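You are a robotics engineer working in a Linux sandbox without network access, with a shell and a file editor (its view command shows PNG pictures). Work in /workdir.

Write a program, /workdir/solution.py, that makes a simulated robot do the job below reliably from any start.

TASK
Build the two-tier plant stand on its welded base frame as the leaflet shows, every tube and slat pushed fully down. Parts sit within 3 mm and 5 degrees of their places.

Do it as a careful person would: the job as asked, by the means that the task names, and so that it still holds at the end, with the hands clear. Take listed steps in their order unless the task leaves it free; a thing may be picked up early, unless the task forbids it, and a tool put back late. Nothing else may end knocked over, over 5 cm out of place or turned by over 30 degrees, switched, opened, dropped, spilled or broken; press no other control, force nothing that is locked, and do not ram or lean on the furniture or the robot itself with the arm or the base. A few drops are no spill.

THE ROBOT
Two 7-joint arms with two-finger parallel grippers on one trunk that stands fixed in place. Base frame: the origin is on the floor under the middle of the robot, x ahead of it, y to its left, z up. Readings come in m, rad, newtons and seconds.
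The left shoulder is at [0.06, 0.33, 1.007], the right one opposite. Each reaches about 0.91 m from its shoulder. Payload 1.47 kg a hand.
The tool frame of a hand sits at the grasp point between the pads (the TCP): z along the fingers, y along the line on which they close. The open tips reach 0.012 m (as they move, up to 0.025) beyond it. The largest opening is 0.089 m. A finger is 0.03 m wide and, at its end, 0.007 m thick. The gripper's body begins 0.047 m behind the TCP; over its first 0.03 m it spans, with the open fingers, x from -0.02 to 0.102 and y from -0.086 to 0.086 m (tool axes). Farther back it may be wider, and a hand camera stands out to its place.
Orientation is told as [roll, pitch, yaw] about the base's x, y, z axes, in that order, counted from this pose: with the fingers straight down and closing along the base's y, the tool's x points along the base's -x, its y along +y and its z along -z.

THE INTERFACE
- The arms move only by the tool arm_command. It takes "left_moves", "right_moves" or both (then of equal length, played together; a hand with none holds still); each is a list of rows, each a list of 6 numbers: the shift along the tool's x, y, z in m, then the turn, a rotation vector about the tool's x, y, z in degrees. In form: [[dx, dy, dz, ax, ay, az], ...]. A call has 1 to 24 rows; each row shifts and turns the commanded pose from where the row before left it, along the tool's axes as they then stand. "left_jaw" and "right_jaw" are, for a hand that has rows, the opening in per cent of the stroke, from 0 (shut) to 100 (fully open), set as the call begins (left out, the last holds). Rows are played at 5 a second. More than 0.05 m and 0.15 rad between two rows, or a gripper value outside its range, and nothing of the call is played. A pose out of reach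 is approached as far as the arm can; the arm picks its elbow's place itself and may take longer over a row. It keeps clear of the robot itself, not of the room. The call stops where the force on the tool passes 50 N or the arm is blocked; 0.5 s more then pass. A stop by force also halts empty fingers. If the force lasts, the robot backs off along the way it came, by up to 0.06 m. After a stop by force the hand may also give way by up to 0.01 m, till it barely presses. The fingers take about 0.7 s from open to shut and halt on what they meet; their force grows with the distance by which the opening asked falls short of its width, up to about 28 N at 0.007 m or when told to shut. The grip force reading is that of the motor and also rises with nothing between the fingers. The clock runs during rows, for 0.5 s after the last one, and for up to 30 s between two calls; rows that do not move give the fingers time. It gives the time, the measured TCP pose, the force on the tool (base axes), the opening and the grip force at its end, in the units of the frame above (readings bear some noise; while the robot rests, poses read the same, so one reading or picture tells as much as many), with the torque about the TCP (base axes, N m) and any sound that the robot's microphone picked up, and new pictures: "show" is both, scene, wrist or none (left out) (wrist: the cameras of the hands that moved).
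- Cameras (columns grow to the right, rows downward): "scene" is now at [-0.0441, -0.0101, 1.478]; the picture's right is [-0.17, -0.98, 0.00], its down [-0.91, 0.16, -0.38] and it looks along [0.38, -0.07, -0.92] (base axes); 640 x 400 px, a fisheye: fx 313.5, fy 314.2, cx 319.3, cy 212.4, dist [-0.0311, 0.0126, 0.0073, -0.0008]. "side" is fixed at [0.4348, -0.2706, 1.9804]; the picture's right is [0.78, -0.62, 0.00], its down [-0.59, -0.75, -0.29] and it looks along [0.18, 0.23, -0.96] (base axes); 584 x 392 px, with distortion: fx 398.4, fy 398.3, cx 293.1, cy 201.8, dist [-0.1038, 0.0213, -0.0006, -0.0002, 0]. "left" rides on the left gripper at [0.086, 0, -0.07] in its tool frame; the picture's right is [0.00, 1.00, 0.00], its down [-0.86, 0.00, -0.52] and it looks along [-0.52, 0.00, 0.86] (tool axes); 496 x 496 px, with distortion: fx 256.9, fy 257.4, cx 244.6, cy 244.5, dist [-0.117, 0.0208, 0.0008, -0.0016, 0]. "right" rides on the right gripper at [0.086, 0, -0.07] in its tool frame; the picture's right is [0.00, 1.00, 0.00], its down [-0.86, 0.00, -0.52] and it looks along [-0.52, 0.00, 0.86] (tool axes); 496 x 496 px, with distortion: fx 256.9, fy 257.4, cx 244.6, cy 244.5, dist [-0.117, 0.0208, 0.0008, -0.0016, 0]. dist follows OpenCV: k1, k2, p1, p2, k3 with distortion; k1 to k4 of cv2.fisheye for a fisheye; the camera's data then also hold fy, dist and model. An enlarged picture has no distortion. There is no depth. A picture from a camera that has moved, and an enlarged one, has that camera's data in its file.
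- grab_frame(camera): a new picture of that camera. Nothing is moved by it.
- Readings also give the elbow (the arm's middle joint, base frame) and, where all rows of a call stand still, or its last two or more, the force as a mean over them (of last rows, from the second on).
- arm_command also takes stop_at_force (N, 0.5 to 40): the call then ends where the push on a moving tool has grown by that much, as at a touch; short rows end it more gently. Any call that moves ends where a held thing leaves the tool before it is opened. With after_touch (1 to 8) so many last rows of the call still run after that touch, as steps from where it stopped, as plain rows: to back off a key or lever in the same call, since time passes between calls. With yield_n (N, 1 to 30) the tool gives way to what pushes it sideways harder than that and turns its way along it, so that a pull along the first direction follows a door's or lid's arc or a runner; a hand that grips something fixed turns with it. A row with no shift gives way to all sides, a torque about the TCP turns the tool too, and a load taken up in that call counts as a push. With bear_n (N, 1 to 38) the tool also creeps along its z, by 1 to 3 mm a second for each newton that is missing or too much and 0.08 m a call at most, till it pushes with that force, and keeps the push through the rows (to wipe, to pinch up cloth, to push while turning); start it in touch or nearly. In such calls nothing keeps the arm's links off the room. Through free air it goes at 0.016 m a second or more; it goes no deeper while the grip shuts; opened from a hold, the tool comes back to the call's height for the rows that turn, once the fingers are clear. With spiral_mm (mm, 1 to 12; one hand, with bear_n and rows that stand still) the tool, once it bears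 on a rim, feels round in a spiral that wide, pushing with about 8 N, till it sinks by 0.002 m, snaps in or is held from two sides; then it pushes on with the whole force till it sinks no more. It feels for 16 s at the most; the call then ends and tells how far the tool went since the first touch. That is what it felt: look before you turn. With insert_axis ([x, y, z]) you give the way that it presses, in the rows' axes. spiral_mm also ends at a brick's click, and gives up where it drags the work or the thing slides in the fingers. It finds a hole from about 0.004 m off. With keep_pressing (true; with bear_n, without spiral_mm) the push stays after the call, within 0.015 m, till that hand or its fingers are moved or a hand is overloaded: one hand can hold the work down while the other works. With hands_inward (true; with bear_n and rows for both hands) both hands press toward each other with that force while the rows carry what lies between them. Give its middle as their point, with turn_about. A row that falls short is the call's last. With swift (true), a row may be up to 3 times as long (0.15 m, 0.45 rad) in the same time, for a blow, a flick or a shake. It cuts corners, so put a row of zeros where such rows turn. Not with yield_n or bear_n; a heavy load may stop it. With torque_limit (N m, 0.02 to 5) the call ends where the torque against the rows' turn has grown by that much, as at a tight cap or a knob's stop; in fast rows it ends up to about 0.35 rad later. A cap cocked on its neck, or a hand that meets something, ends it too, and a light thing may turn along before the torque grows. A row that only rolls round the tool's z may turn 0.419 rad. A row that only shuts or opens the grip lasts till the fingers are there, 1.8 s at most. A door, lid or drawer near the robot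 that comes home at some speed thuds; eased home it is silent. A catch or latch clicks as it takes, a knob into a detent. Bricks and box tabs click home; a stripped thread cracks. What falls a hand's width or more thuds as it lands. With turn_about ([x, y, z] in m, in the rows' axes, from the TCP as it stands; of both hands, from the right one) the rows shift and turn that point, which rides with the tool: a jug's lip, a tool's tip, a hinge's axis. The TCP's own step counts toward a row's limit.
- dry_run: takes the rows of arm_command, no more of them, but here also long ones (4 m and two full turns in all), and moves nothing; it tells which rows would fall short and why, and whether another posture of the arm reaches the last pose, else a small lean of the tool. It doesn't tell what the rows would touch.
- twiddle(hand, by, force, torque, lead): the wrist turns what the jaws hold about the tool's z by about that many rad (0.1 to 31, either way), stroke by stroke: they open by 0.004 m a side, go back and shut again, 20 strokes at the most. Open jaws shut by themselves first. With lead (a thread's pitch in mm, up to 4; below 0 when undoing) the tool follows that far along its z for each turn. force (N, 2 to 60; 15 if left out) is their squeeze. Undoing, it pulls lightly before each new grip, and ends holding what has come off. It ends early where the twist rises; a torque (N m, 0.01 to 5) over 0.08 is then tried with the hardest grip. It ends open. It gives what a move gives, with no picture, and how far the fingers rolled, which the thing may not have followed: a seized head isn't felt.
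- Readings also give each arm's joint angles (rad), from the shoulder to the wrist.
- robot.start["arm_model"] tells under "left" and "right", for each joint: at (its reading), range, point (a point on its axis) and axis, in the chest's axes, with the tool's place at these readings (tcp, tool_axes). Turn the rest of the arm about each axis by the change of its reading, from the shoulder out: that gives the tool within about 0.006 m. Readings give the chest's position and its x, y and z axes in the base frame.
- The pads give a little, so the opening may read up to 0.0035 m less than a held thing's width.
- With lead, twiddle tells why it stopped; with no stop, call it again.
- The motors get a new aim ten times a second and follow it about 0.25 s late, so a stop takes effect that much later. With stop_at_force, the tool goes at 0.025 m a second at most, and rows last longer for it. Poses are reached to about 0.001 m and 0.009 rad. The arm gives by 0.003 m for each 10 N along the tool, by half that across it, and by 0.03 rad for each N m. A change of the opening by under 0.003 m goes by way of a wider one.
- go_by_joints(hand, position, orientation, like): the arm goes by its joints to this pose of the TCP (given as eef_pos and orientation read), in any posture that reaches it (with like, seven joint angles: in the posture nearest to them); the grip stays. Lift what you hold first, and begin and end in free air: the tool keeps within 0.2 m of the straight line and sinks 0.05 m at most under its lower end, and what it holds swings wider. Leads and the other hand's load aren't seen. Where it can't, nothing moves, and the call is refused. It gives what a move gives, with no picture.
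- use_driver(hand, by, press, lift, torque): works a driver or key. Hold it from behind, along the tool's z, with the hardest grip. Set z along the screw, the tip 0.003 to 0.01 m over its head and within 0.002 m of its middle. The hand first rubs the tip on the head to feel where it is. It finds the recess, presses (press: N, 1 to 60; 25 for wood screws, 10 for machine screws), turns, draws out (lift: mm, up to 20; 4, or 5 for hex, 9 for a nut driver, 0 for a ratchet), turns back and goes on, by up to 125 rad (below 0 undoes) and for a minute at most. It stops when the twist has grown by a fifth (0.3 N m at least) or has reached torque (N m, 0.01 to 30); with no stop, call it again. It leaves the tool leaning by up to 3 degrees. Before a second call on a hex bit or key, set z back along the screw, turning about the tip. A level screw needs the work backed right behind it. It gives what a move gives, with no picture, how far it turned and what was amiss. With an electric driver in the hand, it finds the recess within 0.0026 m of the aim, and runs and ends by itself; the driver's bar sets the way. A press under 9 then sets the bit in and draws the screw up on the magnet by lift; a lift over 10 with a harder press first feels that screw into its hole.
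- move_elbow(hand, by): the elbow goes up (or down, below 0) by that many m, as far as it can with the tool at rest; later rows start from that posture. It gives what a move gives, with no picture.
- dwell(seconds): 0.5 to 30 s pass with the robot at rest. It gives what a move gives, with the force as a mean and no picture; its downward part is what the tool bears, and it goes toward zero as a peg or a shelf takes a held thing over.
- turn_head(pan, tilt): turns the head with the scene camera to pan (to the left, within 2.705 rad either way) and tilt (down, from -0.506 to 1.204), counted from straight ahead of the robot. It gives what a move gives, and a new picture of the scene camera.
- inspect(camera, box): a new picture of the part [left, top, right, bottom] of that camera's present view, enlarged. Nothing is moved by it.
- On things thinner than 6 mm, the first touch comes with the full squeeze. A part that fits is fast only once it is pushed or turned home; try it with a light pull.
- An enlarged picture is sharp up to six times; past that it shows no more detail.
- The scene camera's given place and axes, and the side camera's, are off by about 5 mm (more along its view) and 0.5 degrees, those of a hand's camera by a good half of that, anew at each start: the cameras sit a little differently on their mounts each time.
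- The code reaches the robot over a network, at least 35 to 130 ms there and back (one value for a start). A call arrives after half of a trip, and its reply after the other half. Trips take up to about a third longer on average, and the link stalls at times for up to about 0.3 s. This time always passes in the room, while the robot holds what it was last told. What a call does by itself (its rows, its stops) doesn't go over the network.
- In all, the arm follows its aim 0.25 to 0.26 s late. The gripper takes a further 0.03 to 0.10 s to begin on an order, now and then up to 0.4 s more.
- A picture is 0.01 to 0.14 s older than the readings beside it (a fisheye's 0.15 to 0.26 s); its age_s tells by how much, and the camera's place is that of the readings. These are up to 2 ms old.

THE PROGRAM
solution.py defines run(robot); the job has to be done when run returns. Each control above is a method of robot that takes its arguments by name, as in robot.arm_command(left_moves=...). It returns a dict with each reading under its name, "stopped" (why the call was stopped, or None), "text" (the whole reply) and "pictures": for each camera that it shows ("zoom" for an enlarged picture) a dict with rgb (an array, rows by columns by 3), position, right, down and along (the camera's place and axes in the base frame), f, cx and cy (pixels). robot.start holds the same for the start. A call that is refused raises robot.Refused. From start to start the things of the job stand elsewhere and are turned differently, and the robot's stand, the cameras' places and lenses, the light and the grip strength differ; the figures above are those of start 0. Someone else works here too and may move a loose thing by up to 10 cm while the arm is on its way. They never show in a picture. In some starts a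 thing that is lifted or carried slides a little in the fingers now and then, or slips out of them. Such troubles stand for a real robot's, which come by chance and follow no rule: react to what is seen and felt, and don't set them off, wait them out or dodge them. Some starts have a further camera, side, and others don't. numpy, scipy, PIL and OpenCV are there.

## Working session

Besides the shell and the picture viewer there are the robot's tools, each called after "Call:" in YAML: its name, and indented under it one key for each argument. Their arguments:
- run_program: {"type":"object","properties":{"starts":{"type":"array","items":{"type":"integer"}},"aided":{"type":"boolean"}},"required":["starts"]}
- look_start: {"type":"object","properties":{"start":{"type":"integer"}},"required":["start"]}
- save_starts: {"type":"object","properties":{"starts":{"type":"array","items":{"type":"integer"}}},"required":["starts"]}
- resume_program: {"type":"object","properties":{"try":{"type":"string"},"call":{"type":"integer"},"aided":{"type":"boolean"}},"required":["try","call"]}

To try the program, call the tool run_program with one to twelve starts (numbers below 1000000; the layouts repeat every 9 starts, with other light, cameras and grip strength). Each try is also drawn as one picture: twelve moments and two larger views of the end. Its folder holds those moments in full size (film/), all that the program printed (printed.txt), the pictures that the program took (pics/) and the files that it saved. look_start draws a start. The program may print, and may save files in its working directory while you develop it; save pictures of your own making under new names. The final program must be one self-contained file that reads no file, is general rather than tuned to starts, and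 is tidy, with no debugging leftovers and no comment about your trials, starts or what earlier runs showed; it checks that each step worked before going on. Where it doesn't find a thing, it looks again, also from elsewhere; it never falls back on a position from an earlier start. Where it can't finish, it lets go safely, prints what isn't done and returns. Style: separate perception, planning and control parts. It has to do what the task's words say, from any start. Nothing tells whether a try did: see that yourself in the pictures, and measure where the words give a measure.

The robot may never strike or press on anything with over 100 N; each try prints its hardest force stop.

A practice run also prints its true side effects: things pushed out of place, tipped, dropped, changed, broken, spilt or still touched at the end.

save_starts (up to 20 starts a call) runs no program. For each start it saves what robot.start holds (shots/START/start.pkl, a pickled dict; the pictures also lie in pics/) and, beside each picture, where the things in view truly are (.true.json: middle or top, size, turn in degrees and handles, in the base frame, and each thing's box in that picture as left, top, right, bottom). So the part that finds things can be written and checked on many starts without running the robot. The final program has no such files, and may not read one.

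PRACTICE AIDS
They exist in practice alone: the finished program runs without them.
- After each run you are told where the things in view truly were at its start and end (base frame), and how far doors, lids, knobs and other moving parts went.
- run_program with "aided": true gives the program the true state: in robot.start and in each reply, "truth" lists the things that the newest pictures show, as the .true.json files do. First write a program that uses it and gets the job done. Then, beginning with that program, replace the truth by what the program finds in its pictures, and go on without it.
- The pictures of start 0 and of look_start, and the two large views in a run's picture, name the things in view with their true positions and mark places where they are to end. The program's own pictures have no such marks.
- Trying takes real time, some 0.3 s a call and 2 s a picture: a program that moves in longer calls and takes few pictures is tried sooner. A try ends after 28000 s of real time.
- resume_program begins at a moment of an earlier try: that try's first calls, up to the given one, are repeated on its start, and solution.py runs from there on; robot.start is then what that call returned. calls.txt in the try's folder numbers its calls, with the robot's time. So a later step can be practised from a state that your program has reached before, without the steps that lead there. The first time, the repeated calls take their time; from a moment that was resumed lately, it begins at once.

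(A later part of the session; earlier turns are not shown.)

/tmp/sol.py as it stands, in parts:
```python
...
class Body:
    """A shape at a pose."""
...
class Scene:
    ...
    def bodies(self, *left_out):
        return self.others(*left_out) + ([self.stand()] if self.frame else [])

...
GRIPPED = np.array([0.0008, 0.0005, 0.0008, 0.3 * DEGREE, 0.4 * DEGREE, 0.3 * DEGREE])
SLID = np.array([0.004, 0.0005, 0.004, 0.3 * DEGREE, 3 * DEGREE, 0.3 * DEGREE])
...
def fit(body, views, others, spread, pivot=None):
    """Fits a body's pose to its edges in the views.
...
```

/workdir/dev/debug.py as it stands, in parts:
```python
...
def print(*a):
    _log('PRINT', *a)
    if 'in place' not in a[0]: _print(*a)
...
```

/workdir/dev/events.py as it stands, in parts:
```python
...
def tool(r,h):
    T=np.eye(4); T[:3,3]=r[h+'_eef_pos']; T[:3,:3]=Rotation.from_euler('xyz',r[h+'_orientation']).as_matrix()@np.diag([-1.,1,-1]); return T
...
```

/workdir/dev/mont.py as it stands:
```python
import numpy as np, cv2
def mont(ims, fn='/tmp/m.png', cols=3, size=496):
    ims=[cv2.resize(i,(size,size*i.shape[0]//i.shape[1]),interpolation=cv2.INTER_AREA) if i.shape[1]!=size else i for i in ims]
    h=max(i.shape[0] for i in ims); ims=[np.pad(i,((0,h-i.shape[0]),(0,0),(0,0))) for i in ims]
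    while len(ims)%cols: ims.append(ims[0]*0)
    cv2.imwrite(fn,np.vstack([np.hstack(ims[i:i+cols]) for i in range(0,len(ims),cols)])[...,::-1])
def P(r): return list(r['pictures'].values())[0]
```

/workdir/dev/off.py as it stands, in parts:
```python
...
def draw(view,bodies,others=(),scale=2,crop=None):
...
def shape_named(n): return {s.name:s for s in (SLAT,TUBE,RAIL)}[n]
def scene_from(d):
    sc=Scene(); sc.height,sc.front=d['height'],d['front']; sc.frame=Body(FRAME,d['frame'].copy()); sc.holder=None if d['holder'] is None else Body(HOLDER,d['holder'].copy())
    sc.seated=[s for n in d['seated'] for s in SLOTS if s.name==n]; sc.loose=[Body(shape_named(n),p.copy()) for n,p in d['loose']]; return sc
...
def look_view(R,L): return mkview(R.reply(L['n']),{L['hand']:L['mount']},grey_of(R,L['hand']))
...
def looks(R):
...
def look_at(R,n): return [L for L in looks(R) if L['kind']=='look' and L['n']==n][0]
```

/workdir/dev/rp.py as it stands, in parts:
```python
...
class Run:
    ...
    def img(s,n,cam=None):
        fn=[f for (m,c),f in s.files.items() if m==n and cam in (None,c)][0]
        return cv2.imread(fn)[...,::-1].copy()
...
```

View /tmp/m.png

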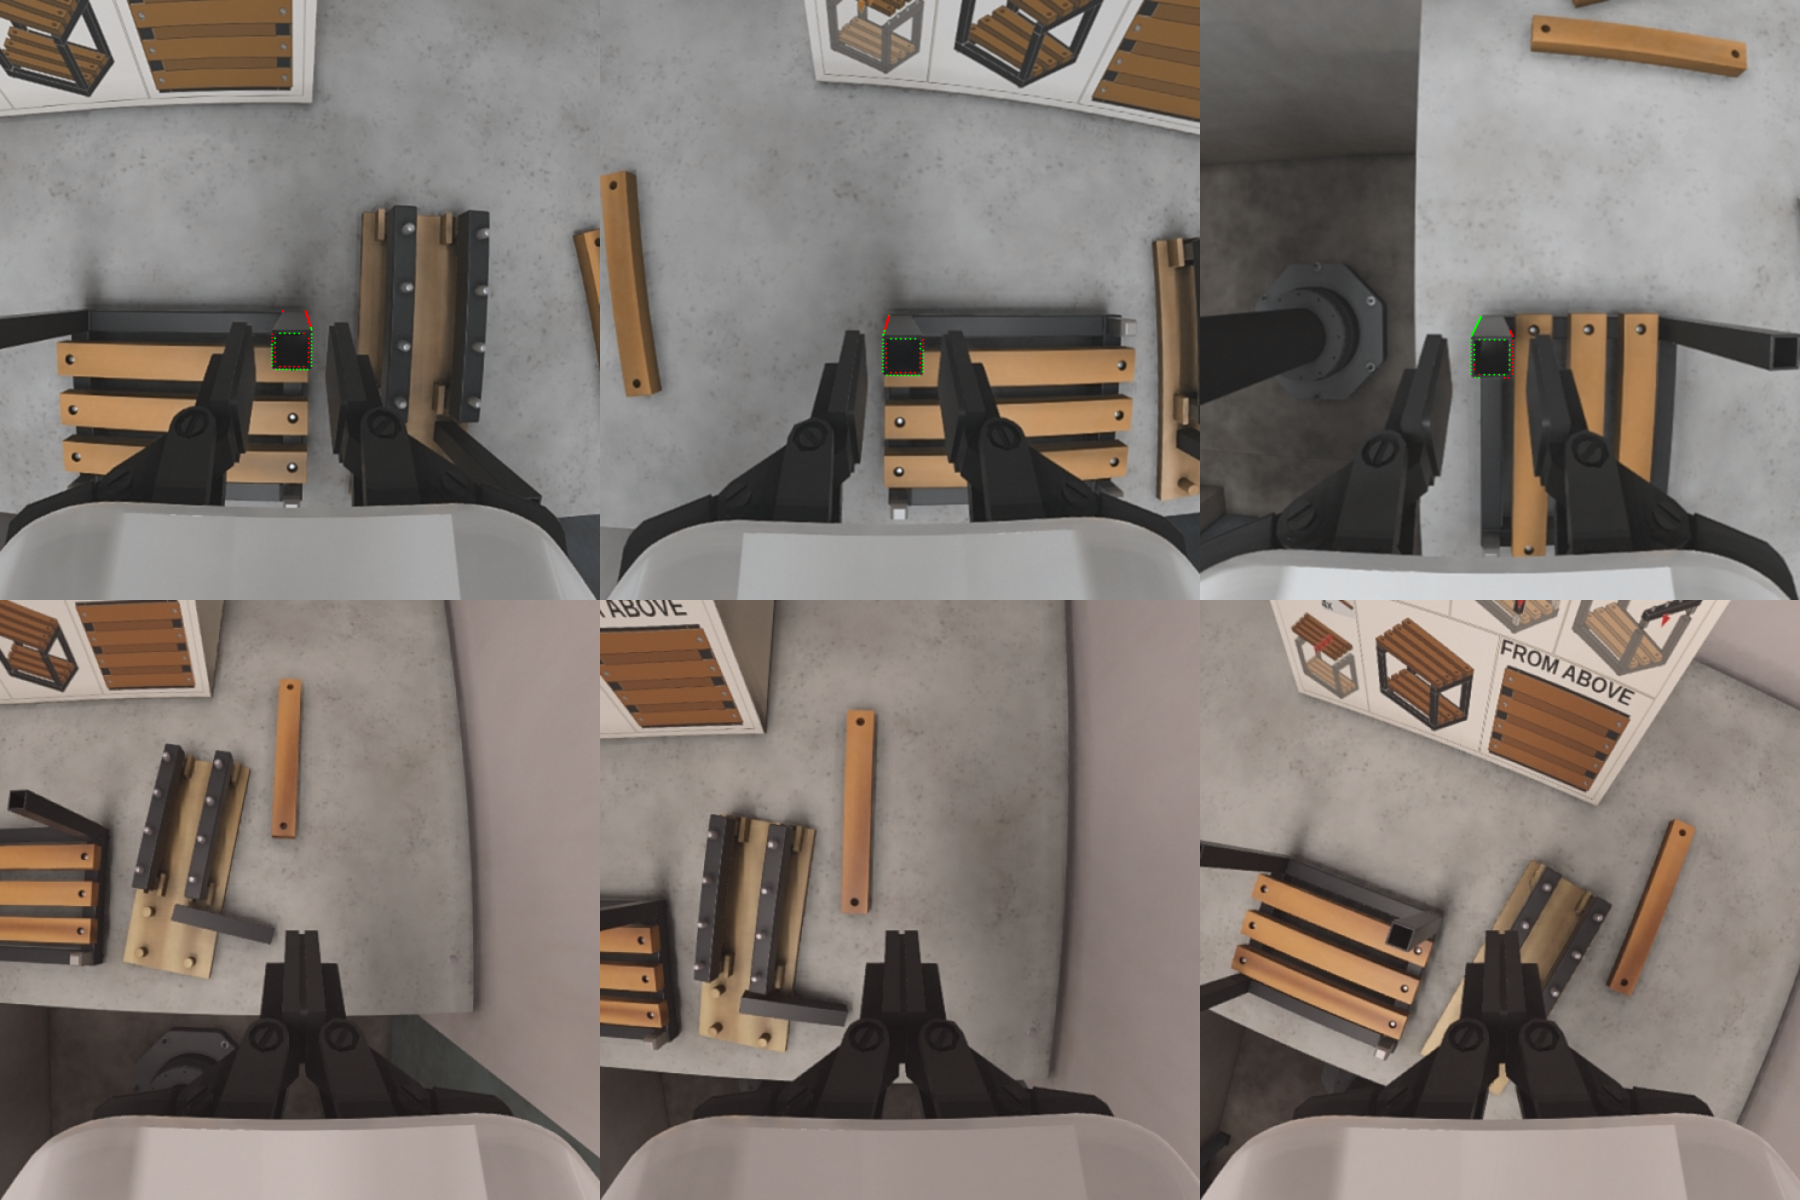

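```bash
cd /workdir && awk '$1>=36 && $1<=52 || $1>=130 && $1<=330' runs/008_start4/log.txt | grep -v "^   *[a-z]" | grep -v "placed? lower" | cut -c1-175 | head -90
```

```text
  37   81.3   stand q0.89 m0.04 [755.5  -1.3   0.1]
  41   89.7   stand q0.90 m0.07 [660.   12.7  -0. ]
  41   89.7 MOVE ('left', 'slat', array([697.7, 150.3, 747.5]), (3, 10, 0), np.float64(0.04), '->', 'lower slat 1', (90, 10, 0), 3.13) 1.0s
  48  101.0   reply arm_command {'stop_at_force': 5} stopped in row 7 (left hand): the force on the tool changed by as much as was asked; the c [] [-0.7, 0.0, 1.2] [0.0, 0.5, 
  48  101.0 PRINT setback: the fingers met something beside the slat
 139  242.3   inhand upright [ 0.4 -0.2 -0.5 -0.   0.1 -0. ] q0.45 m0.20 [0.4 0.3 0.3]
 145  251.8   inhand upright [-0.8  0.1 -0.2  0.1 -0.   0.1] q0.02 m0.53 [0.6 0.7 0.3]
 145  251.8   seat False [31.4 28.8 35.1 -0.2  0.1  0.1]
 149  256.7   reply arm_command {'stop_at_force': 5} stopped in row 3 (left hand): the force on the tool changed by as much as was asked; the c [] [-0.7, -0.4, 0.2] [0.3, -0.4
 152  260.3 PRINT setback: the upright was put down, to be taken anew
 172  290.2   stand q0.95 m0.03 [660.4  13.3   0. ]
 172  290.2   ident upright True [ 656.1 -102.   752.3    0.     0.    -1.9] -> [640.3 -87.4 752.5  -0.   -0.1   0.4] q0.72
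 172  290.2 STOCK True 6.2s frame [660.4  13.3 740.3   0.    0.    0. ] holder [ 726.3 -209.5   -1.9] seated 3 
 172  290.2 MOVE ('left', 'upright', array([ 657.4, -174.9,  806.8]), (-2, 30, 0), np.float64(0.036), '->', 'upright 1', (0, 30, 0), 0.0) 2.2s
 181  312.4   inhand upright [ 0.3  0.3 -0.4  0.2  0.2  0.1] q0.42 m0.29 [0.4 0.3 0.3]
 187  321.9   inhand upright [-0.4  0.3 -0.1  0.3  0.3  0.1] q0.64 m0.19 [0.4 0.3 0.1]
 187  321.9   stand q0.69 m0.23 [660.   13.7  -0.1]
 190  328.2   seat True [ 0.6  0.1 -1.8  0.1 -0.6 -0. ]
 194  333.1   stand q0.75 m0.18 [659.8  13.4  -0. ]
 194  333.1   placed? upright 1 [-0.3 -0.2 -1.3 -0.4 -0.9 -0.1] q0.39 m0.44 e1.8
 194  333.1 PRINT upright 1 is in place
 194  333.1 MOVE ('right', 'upright', array([ 602.9, -237.3,  806.7]), (88, 30, 0), np.float64(0.036), '->', 'upright 2', (0, 30, 0), 0.0) 2.7s
 205  351.9   inhand upright [-0.1  1.6 -0.1 -0.1  0.8  0. ] q0.68 m0.08 [0.5 0.4 0.4]
 211  363.0   inhand upright [-0.  -1.   0.3  0.3 -0.7  0.1] q0.84 m0.06 [0.5 0.4 0.1]
 211  363.0   stand q0.71 m0.20 [659.8  12.9   0. ]
 215  370.2   reply arm_command {'stop_at_force': 12} stopped in row 14 (right hand): the force on the tool changed by as much as was asked; the [] [0.1, -0.1, -0.4] [-0.2, -0
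 215  370.2   seat True [ 0.2 -0.4 -1.8  0.  -0.4 -0.1]
 219  374.6   stand q0.74 m0.19 [660.2  12.8  -0.1]
 219  374.6   placed? upright 2 [-0.4  0.2 -1.7  0.4 -0.7  0.1] q0.17 m0.48 e2.1
 219  374.6 PRINT setback: upright 2 doesn't look seated
 240  407.5   stand q0.94 m0.05 [660.   13.1  -0. ]
 240  407.5   placed? upright 2 [-0.4 -0.3 -1.7  0.3  0.4 -0.1] q0.88 m0.10 e1.8
 240  407.5   placed? upright 1 [-0.2  0.1 -1.2 -0.2  0.2  0.2] q0.92 m0.06 e1.3
 240  407.5 STOCK True 10.2s frame [660.   13.1 740.3   0.    0.   -0. ] holder [ 726.2 -209.6   -1.9] seated 5 
 240  407.5 MOVE ('right', 'upright', array([ 654.7, -239.1,  807. ]), (89, 30, 0), np.float64(0.036), '->', 'upright 3', (90, 30, 0), 0.0) 2.3s
 249  434.1   inhand upright [-1.9  1.2 -0.4  0.  -1.   0.1] q0.57 m0.14 [0.6 0.4 0.8]
 255  444.1   inhand upright [ 0.4 -0.  -0.1 -0.2  1.1 -0.1] q0.92 m0.00 [0.5 0.4 0.1]
 255  444.1   stand q0.62 m0.03 [660.8  13.   -0.4]
 258  448.9   reply arm_command {'stop_at_force': 12} stopped in row 7 (right hand): the force on the tool changed by as much as was asked; the  [] [0.6, -1.1, -0.6] [0.1, 0.6
 259  467.5   SPIRAL
 259  467.5   seat True [ 1.   2.6 -3.   0.3  0.5 -0.6]
 263  472.9   stand q0.85 m0.13 [658.9  13.9  -0.6]
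 263  472.9   placed? upright 3 [ 0.4  0.3  6.9  0.4 -0.1 -0. ] q0.66 m0.20 e7.0
 263  472.9 PRINT setback: upright 3 doesn't look seated
 283  506.1   stand q0.92 m0.07 [658.   13.7  -0.4]
 283  506.1   placed? upright 3 [-0.7 -0.5 -2.  -0.5  0.  -0.5] q0.89 m0.08 e2.3
 283  506.1   placed? upright 2 [-0.6  0.1 -0.9  0.2 -0.  -0.4] q0.76 m0.09 e1.1
 283  506.1   placed? upright 1 [-0.4 -0.1 -0.7 -0.1  0.1  0.5] q0.89 m0.07 e0.9
 283  506.1   ident upright True [ 642.2 -107.6  748.3    0.     0.     1. ] -> [632.6 -86.8 752.4  -0.   -0.   -0.1] q0.33
 283  506.1   ident upright True [683.4 243.  748.3   0.    0.  167.9] -> [675.6 234.3 750.6  -0.    0.  165.7] q0.09
 283  506.1   ident upright True [658.  130.  748.3   0.    0.  174.3] -> [656.3 113.9 751.5  -0.1  -0.  179.4] q0.00
 283  506.1   ident upright True [753.   67.1 748.3   0.    0.   82.2] -> [743.8  58.1 744.1   0.1   0.   89.5] q0.64
 283  506.1 STOCK True 16.5s frame [658.   13.7 740.3   0.    0.   -0.4] holder [ 726.2 -209.3   -1.9] seated 6 
 283  506.1 MOVE None 2.3s
 283  506.1 PRINT setback: no part is to be had for upright 4
 301  555.3   stand q0.93 m0.07 [658.   13.6  -0.3]
 301  555.3   placed? upright 3 [-0.8 -0.5 -1.1 -0.3 -0.2 -0.6] q0.85 m0.07 e1.5
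 301  555.3   placed? upright 2 [-0.5 -0.  -1.1  0.2  0.4 -0.4] q0.89 m0.09 e1.4
 301  555.3   placed? upright 1 [-0.1 -0.1 -0.8 -0.1  0.2  0.5] q0.90 m0.07 e0.9
 301  555.3   ident upright True [684.4 245.2 752.3   0.    0.   59.4] -> [687.6 260.5 751.9   0.   -0.1  60.5] q0.10
 301  555.3   ident upright True [749.2  65.7 748.3   0.    0.   85. ] -> [738.7  60.7 751.6   0.1  -0.1  89.9] q0.44
 301  555.3   ident upright True [899.8 587.4 752.3   0.    0.   -1. ] -> [893.3 594.3 750.3   0.    0.    0. ] q0.00
 301  555.3   ident upright True [987.7 145.3 752.3   0.    0.   55.4] -> [966.9 140.8 751.4   0.1  -0.2  55.3] q0.17
 301  555.3   ident upright False [682.7 235.9 782.4 -35.8  72.   44.2] -> [681.1 239.9 799.1   0.   89.8   0.2] q0.97
 301  555.3 STOCK True 22.5s frame [658.   13.6 740.3   0.    0.   -0.3] holder [ 726.3 -209.4   -1.9] seated 6 
 301  555.3 MOVE ('left', 'upright', array([681.1, 239.9, 799.1]), (-90, 30, 0), np.float64(0.036), '->', 'upright 4', (-90, 30, 0), 0.0) 0.1s
 310  592.0   inhand upright [ 0.3 -0.8 -0.6 -0.1 -0.1 -0.2] q0.68 m0.19 [0.4 0.3 0.3]
 315  601.3   inhand upright [-0.2  0.4  0.  -0.1  0.3 -0.1] q0.92 m0.00 [0.3 0.3 0.1]
 315  601.3   stand q0.62 m0.02 [658.3  13.   -0.2]
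 318  607.6   reply arm_command {'stop_at_force': 12} stopped in row 14 (left hand): the force on the tool changed by as much as was asked; the  [] [-0.8, 0.4, -0.4] [0.5, -0.
 318  607.6   seat True [ 0.1 -0.9 -0.7 -0.1 -0.   0.1]
 322  612.1   stand q0.86 m0.12 [658.   12.8  -0.1]
 322  612.1   placed? upright 4 [ 0.4 -0.4  5.8  0.6  0.1  0.1] q0.54 m0.27 e6.0
 322  612.1 PRINT upright 4 is in place
 322  612.1 MOVE ('right', 'top rail', array([ 773.4, -179. ,  782.3]), (-2, 30, 0), np.float64(0.036), '->', 'top rail 1', (0, 30, 0), 0.0) 0.6s
```

```bash
cd /workdir && awk '$1>=268 && $1<=356' runs/008_start8/log.txt | grep -v "^   *[a-z]" | grep -v "placed? lower" | grep -v "placed? upr" | cut -c1-200 | head -70; grep -h "  seat " runs/008_*/log.txt | awk '{print $4}' | sort | uniq -c; grep -c SPIRAL runs/008_*/log.txt
```

```text
 272  455.2   inhand slat [ 0.3  0.5 -0.1 -0.  -0.1 -0.1] q0.94 m0.00 [0.4 0.4 0.3]
 278  467.9   inhand slat [ 5.  -0.5 -6.8  0.2 -3.8 -0.1] q0.88 m0.04 [1.  0.9 0.8]
 278  467.9   stand q0.88 m0.08 [656.6  24.6  -0.3]
 282  473.4   reply arm_command {'stop_at_force': 12} stopped in row 8 (right hand): the force on the tool changed by as much as was asked; the  [] [-0.9, -0.1, -0.2] [0.3, -1.2, 0.2]
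 283  490.6   SPIRAL
 286  494.4   inhand slat [-1.8 -0.3  4.5 -0.2 -1.9  0.3] q0.92 m0.01 [0.9 0.9 0.7]
 286  494.4   stand q0.89 m0.08 [656.3  24.4  -0.4]
 288  498.3   reply arm_command {'stop_at_force': 12} stopped in row 10 (right hand): the force on the tool changed by as much as was asked; the [] [0.2, 0.4, -0.1] [-0.1, -0.5, 1.2]
 288  498.3   seat True [ 0.9 -0.7  2.   0.1 -0.1 -0.3]
 292  502.9   stand q0.96 m0.02 [656.3  24.9  -0.4]
 292  502.9   placed? top slat 2 [-0.1 -0.  -0.3  0.3  0.3  0.1] q0.84 m0.04 e0.8
 292  502.9 PRINT top slat 2 is in place
 292  502.9 MOVE ('left', 'slat', array([764.7, 476.6, 746.7]), (-2, 30, 0), np.float64(0.046), '->', 'top slat 3', (-90, 30, 0), 0.3) 0.2s
 301  517.0 PRINT setback: the left hand shut to 0 mm instead of 30 mm
 321  551.6   stand q0.84 m0.11 [656.8  25.3  -0.4]
 321  551.6   placed? top slat 2 [-0.9  0.1 -0.1 -0.1 -0.6  0. ] q0.90 m0.07 e1.0
 321  551.6   placed? top slat 1 [ 0.2 -0.3  0.   0.   1.2  0.1] q0.94 m0.03 e0.5
 321  551.6 STOCK True 12.6s frame [656.8  25.3 740.4   0.    0.   -0.4] holder [ 692.5 -197.1   -3.8] seated 11 
 321  551.6 MOVE ('left', 'slat', array([759.9, 424.1, 747.4]), (1, 30, 0), np.float64(0.046), '->', 'top slat 3', (-90, 30, 0), 0.3) 0.3s
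 330  578.3   inhand slat [ 0.3 -0.6 -0.   0.1 -0.2 -0.1] q0.94 m0.00 [0.4 0.4 0.3]
 336  590.2   inhand slat [ 3.2  1.5 -4.1 -0.2 -2.7 -0. ] q0.85 m0.06 [1.2 0.9 1. ]
 336  590.2   stand q0.84 m0.14 [655.9  25.5  -0.3]
 338  594.3   reply arm_command {'stop_at_force': 12} stopped in row 8 (left hand): the force on the tool changed by as much as was asked; the c [] [0.1, -0.6, -0.3] [-0.2, -0.2, -0.4]
 339  611.5   SPIRAL
 342  614.9   inhand slat [ 3.7  0.6 -2.6  0.1 -5.  -0.2] q0.69 m0.16 [1.3 1.  1.1]
 342  614.9   stand q0.86 m0.11 [655.9  25.5  -0.3]
 344  618.7   reply arm_command {'stop_at_force': 12} stopped in row 7 (left hand): the force on the tool changed by as much as was asked; the c [] [-0.8, -0.1, 1.2] [-0.6, -0.8, 0.7]
 345  635.9   SPIRAL
 348  639.3   inhand slat [-0.4 -0.2  3.4 -0.1 -3.5  0.1] q0.75 m0.04 [1.4 1.2 1.1]
 348  639.3   stand q0.94 m0.04 [655.9  25.2  -0.3]
 350  642.9   reply arm_command {'stop_at_force': 12} stopped in row 8 (left hand): the force on the tool changed by as much as was asked; the c [] [-0.7, 0.6, 0.9] [0.8, -1.2, 0.3]
 350  642.9   seat True [-0.4  0.1  3.6  0.   0.   0.1]
 354  647.5   stand q0.97 m0.01 [656.1  25.4  -0.4]
 354  647.5   placed? top slat 3 [ 0.3 -0.1 -0.2  0.1  0.1  0.1] q0.88 m0.00 e0.6
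 354  647.5 PRINT top slat 3 is in place
 354  647.5 MOVE ('right', 'slat', array([ 773.7, -446.3,  747.5]), (31, 30, 0), np.float64(0.046), '->', 'top slat 4', (90, 30, 0), 0.3) 0.1s
      1 False
     84 True
runs/008_start1/log.txt:1
runs/008_start3/log.txt:0
runs/008_start4/log.txt:1
runs/008_start5/log.txt:0
runs/008_start6/log.txt:1
runs/008_start7/log.txt:0
runs/008_start8/log.txt:3
```

```bash
cd /workdir && cat > /tmp/a.py <<'E'
import sys; sys.path.insert(0,'/workdir/dev')
from rp import Run; from off import *
ims=[]
for a,n in (('008_start8',278),('008_start8',336),('008_start4',145)):
    R=Run(a); L=look_at(R,n); sc=scene_from(L['scene']); v=look_view(R,L); sh=shape_named(L['load'][0]); b=Body(sh,v.tool@L['load'][1])
    for sp in (GRIPPED,SLID):
        f=fit(b,[v],sc.bodies(),sp,v.tool); print(a,n,tw(f.pose,b.pose,v.tool),f.quality,f.missed)
        ims.append(draw(v,[Body(sh,f.pose)],sc.bodies()))
mont(ims[::2]+ims[1::2],size=640)
E
python /tmp/a.py
```

```text
008_start8 278 [ 0.1 -0.6 -0.4  0.1 -0.  -0.1] 0.5102040816326531 0.25287356321839083
008_start8 278 [ 5.  -0.5 -6.8  0.2 -3.8 -0.1] 0.875 0.03571428571428571
008_start8 336 [ 0.2  1.3 -0.5 -0.2  0.1  0.1] 0.5813953488372093 0.27692307692307694
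008_start8 336 [ 3.2  1.5 -4.1 -0.2 -2.7 -0. ] 0.85 0.06451612903225806
008_start4 145 [-0.8  0.1 -0.2  0.1 -0.   0.1] 0.023255813953488372 0.5263157894736842
008_start4 145 [-8.8  0.  14.8  0.1 -0.7  0. ] 0.4411764705882353 0.2236842105263158
```

View /tmp/m.png

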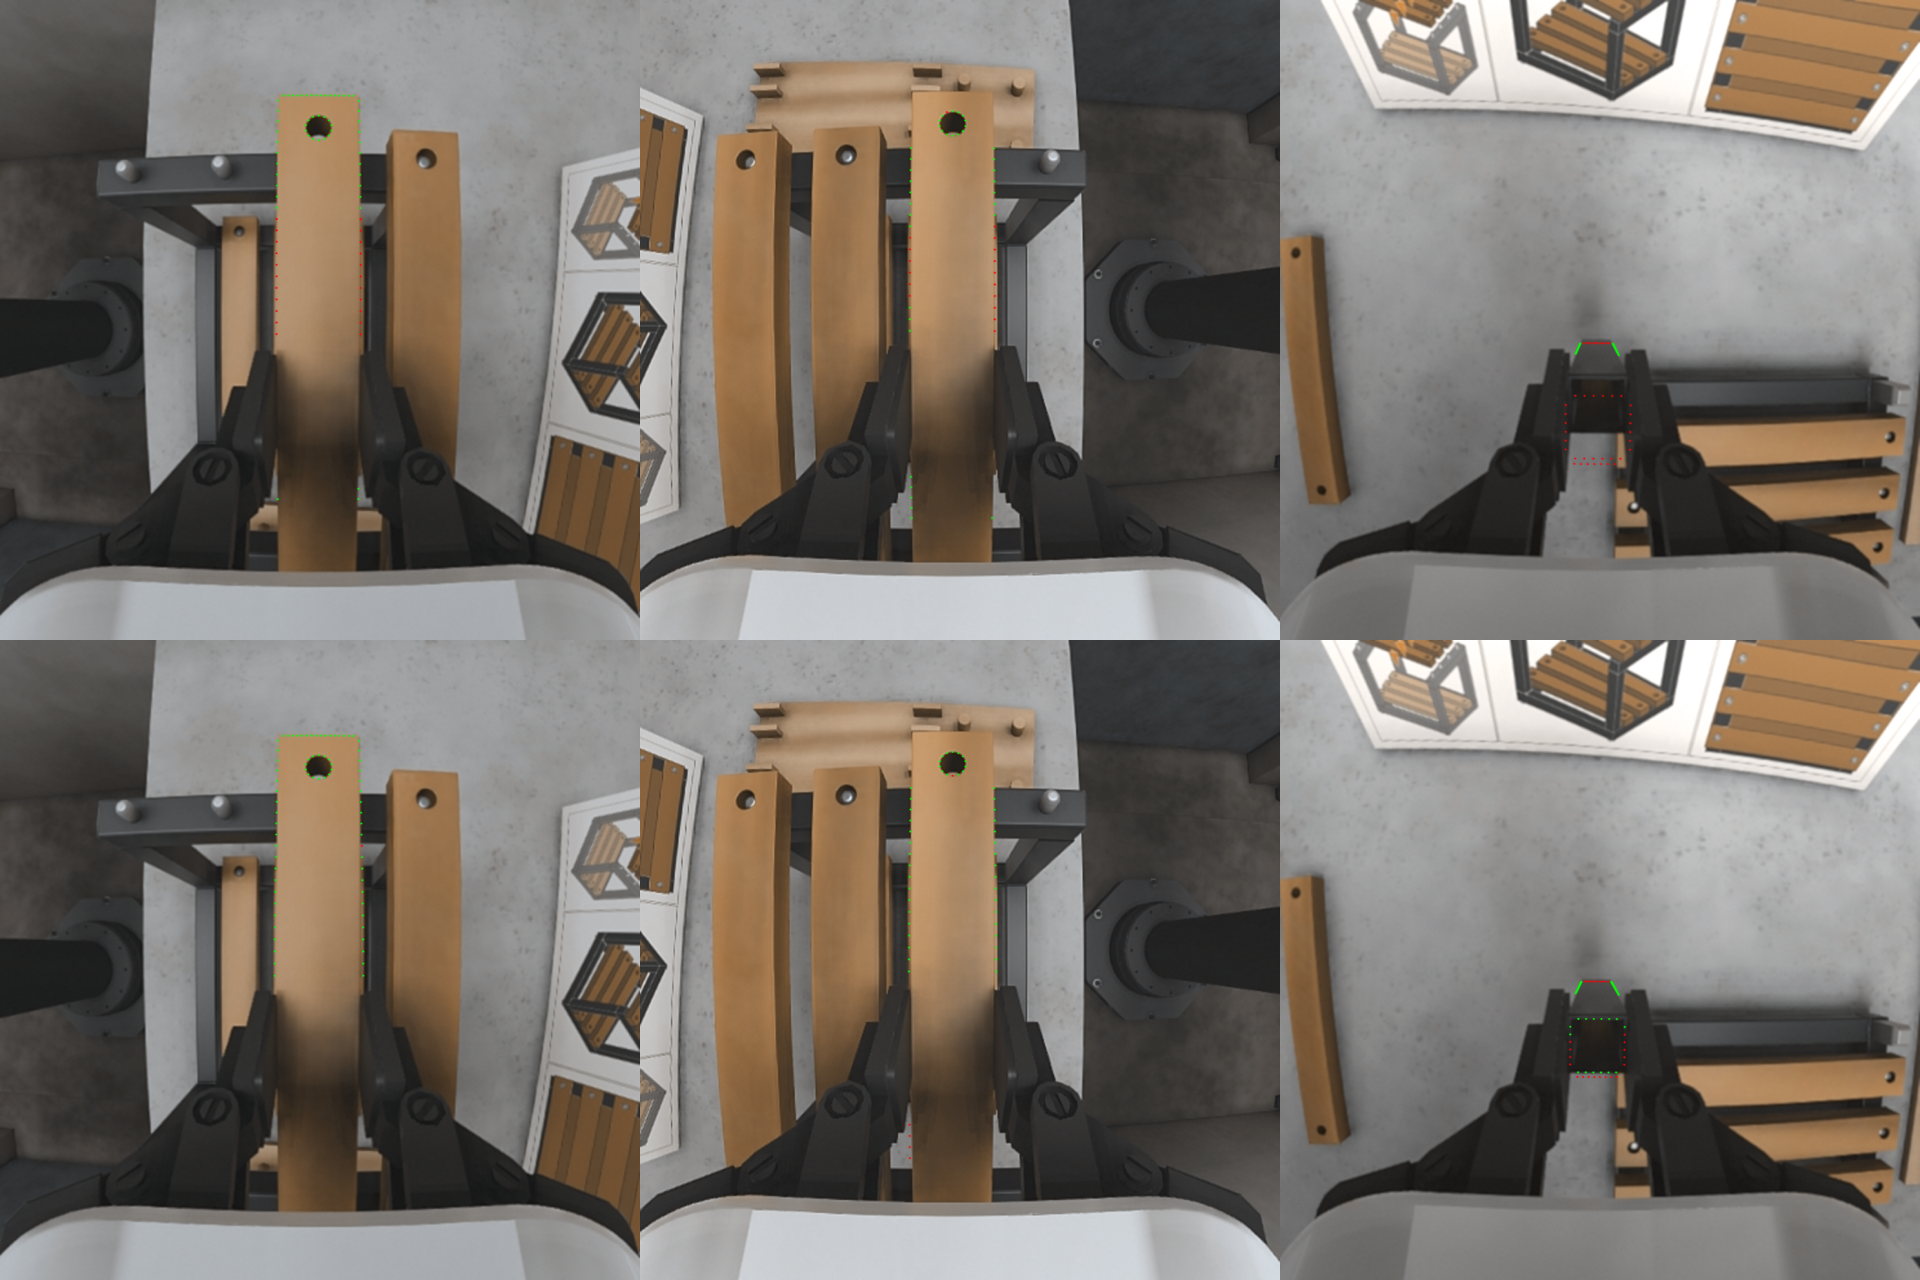

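```bash
cd /workdir && cat > /tmp/a.py <<'E'
import sys; sys.path.insert(0,'/workdir/dev')
from rp import Run; from off import *
np.set_printoptions(precision=0)
for a,n in (('008_start8',278),('008_start8',272)):
    R=Run(a); im=R.img(n).astype(float)
    for r in (100,200,230):
        row=im[r-1:r+2].mean(0)
        print(n,r); 
        for c in range(3): print(' ',row[209:221,c],'|',row[273:285,c])
E
python /tmp/a.py
```

```text
278 100
  [159. 159. 158. 156. 156. 163. 173. 184. 189. 190. 190. 189.] | [185. 184. 185. 182. 172. 162. 162. 162. 161. 162. 162. 162.]
  [152. 152. 151. 148. 146. 145. 144. 148. 149. 149. 148. 148.] | [141. 139. 139. 137. 132. 135. 147. 154. 155. 156. 157. 157.]
  [145. 144. 143. 140. 135. 125. 110. 101.  96.  96.  96.  96.] | [ 91.  89.  90.  91.  94. 109. 133. 145. 148. 150. 150. 150.]
278 200
  [ 56.  58.  70. 115. 164. 184. 190. 191. 190. 189. 189. 189.] | [171. 171. 170. 168. 167. 156. 142. 145. 118.  67.  39.  36.]
  [ 53.  53.  57.  91. 131. 148. 153. 155. 155. 155. 155. 155.] | [128. 127. 126. 124. 122. 111.  98. 105.  88.  49.  30.  33.]
  [ 51.  48.  46.  68.  95. 104. 106. 109. 109. 109. 109. 109.] | [93. 93. 92. 90. 88. 77. 65. 73. 63. 34. 25. 31.]
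278 230
  [ 72.  72.  84. 128. 171. 185. 189. 190. 189. 189. 188. 189.] | [164. 163. 162. 161. 158. 147. 133. 141. 119.  64.  37.  36.]
  [ 68.  65.  70. 103. 139. 150. 155. 157. 156. 156. 155. 155.] | [119. 117. 116. 115. 114. 104.  92. 103.  89.  45.  28.  31.]
  [ 64.  59.  57.  79. 103. 106. 109. 111. 111. 112. 111. 110.] | [88. 87. 86. 85. 84. 73. 61. 73. 66. 32. 24. 31.]
272 100
  [134. 133. 132. 132. 134. 142. 163. 179. 185. 186. 186. 186.] | [170. 169. 168. 166. 155. 122.  93.  86.  88.  92. 100. 113.]
  [127. 126. 125. 124. 123. 123. 129. 133. 133. 134. 133. 133.] | [119. 118. 117. 116. 112.  91.  75.  76.  81.  86.  95. 107.]
  [121. 120. 119. 118. 115. 105.  96.  88.  82.  80.  80.  82.] | [ 74.  73.  72.  74.  76.  67.  62.  68.  75.  81.  89. 101.]
272 200
  [123. 123. 123. 123. 131. 151. 169. 176. 176. 178. 178. 179.] | [148. 147. 146. 144. 141. 130. 100.  67.  59.  61.  64.  75.]
  [119. 119. 117. 114. 113. 120. 127. 129. 128. 129. 130. 131.] | [103. 103. 102. 100.  98.  93.  72.  50.  50.  54.  59.  71.]
  [112. 113. 111. 106.  97.  92.  88.  86.  84.  85.  85.  86.] | [71. 71. 71. 70. 69. 68. 54. 41. 45. 51. 55. 66.]
272 230
  [116. 116. 116. 119. 131. 151. 168. 172. 173. 172. 173. 174.] | [139. 138. 136. 134. 132. 120.  97.  68.  61.  63.  67.  75.]
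  [112. 112. 110. 108. 110. 118. 126. 125. 126. 125. 126. 126.] | [95. 94. 93. 93. 92. 86. 72. 53. 53. 58. 62. 70.]
  [106. 105. 104.  99.  93.  89.  88.  85.  85.  84.  85.  85.] | [68. 68. 66. 65. 67. 64. 56. 44. 49. 55. 59. 67.]
```

```bash
cd /workdir && cat > /tmp/a.py <<'E'
import sys; sys.path.insert(0,'/workdir/dev')
from rp import Run; from off import *
ims=[]
for a in (1,3,4,5,6,7,8):
    R=Run('008_start%d'%a); Ls=[L for L in looks(R) if L['load'] and L['load'][0]=='upright']
    for w in ('pick_up','seat'):
      for L in [L for L in Ls if L['where']==w][:3:2]:
        im=R.img(L['n'])[240:400,165:325].astype(float)
        ims.append((255*(im/255)**0.6).astype(np.uint8))
mont([ims[i*4+j] for j in range(4) for i in range(7)],cols=7,size=280)
E
python /tmp/a.py
```

```text
(no output)
```

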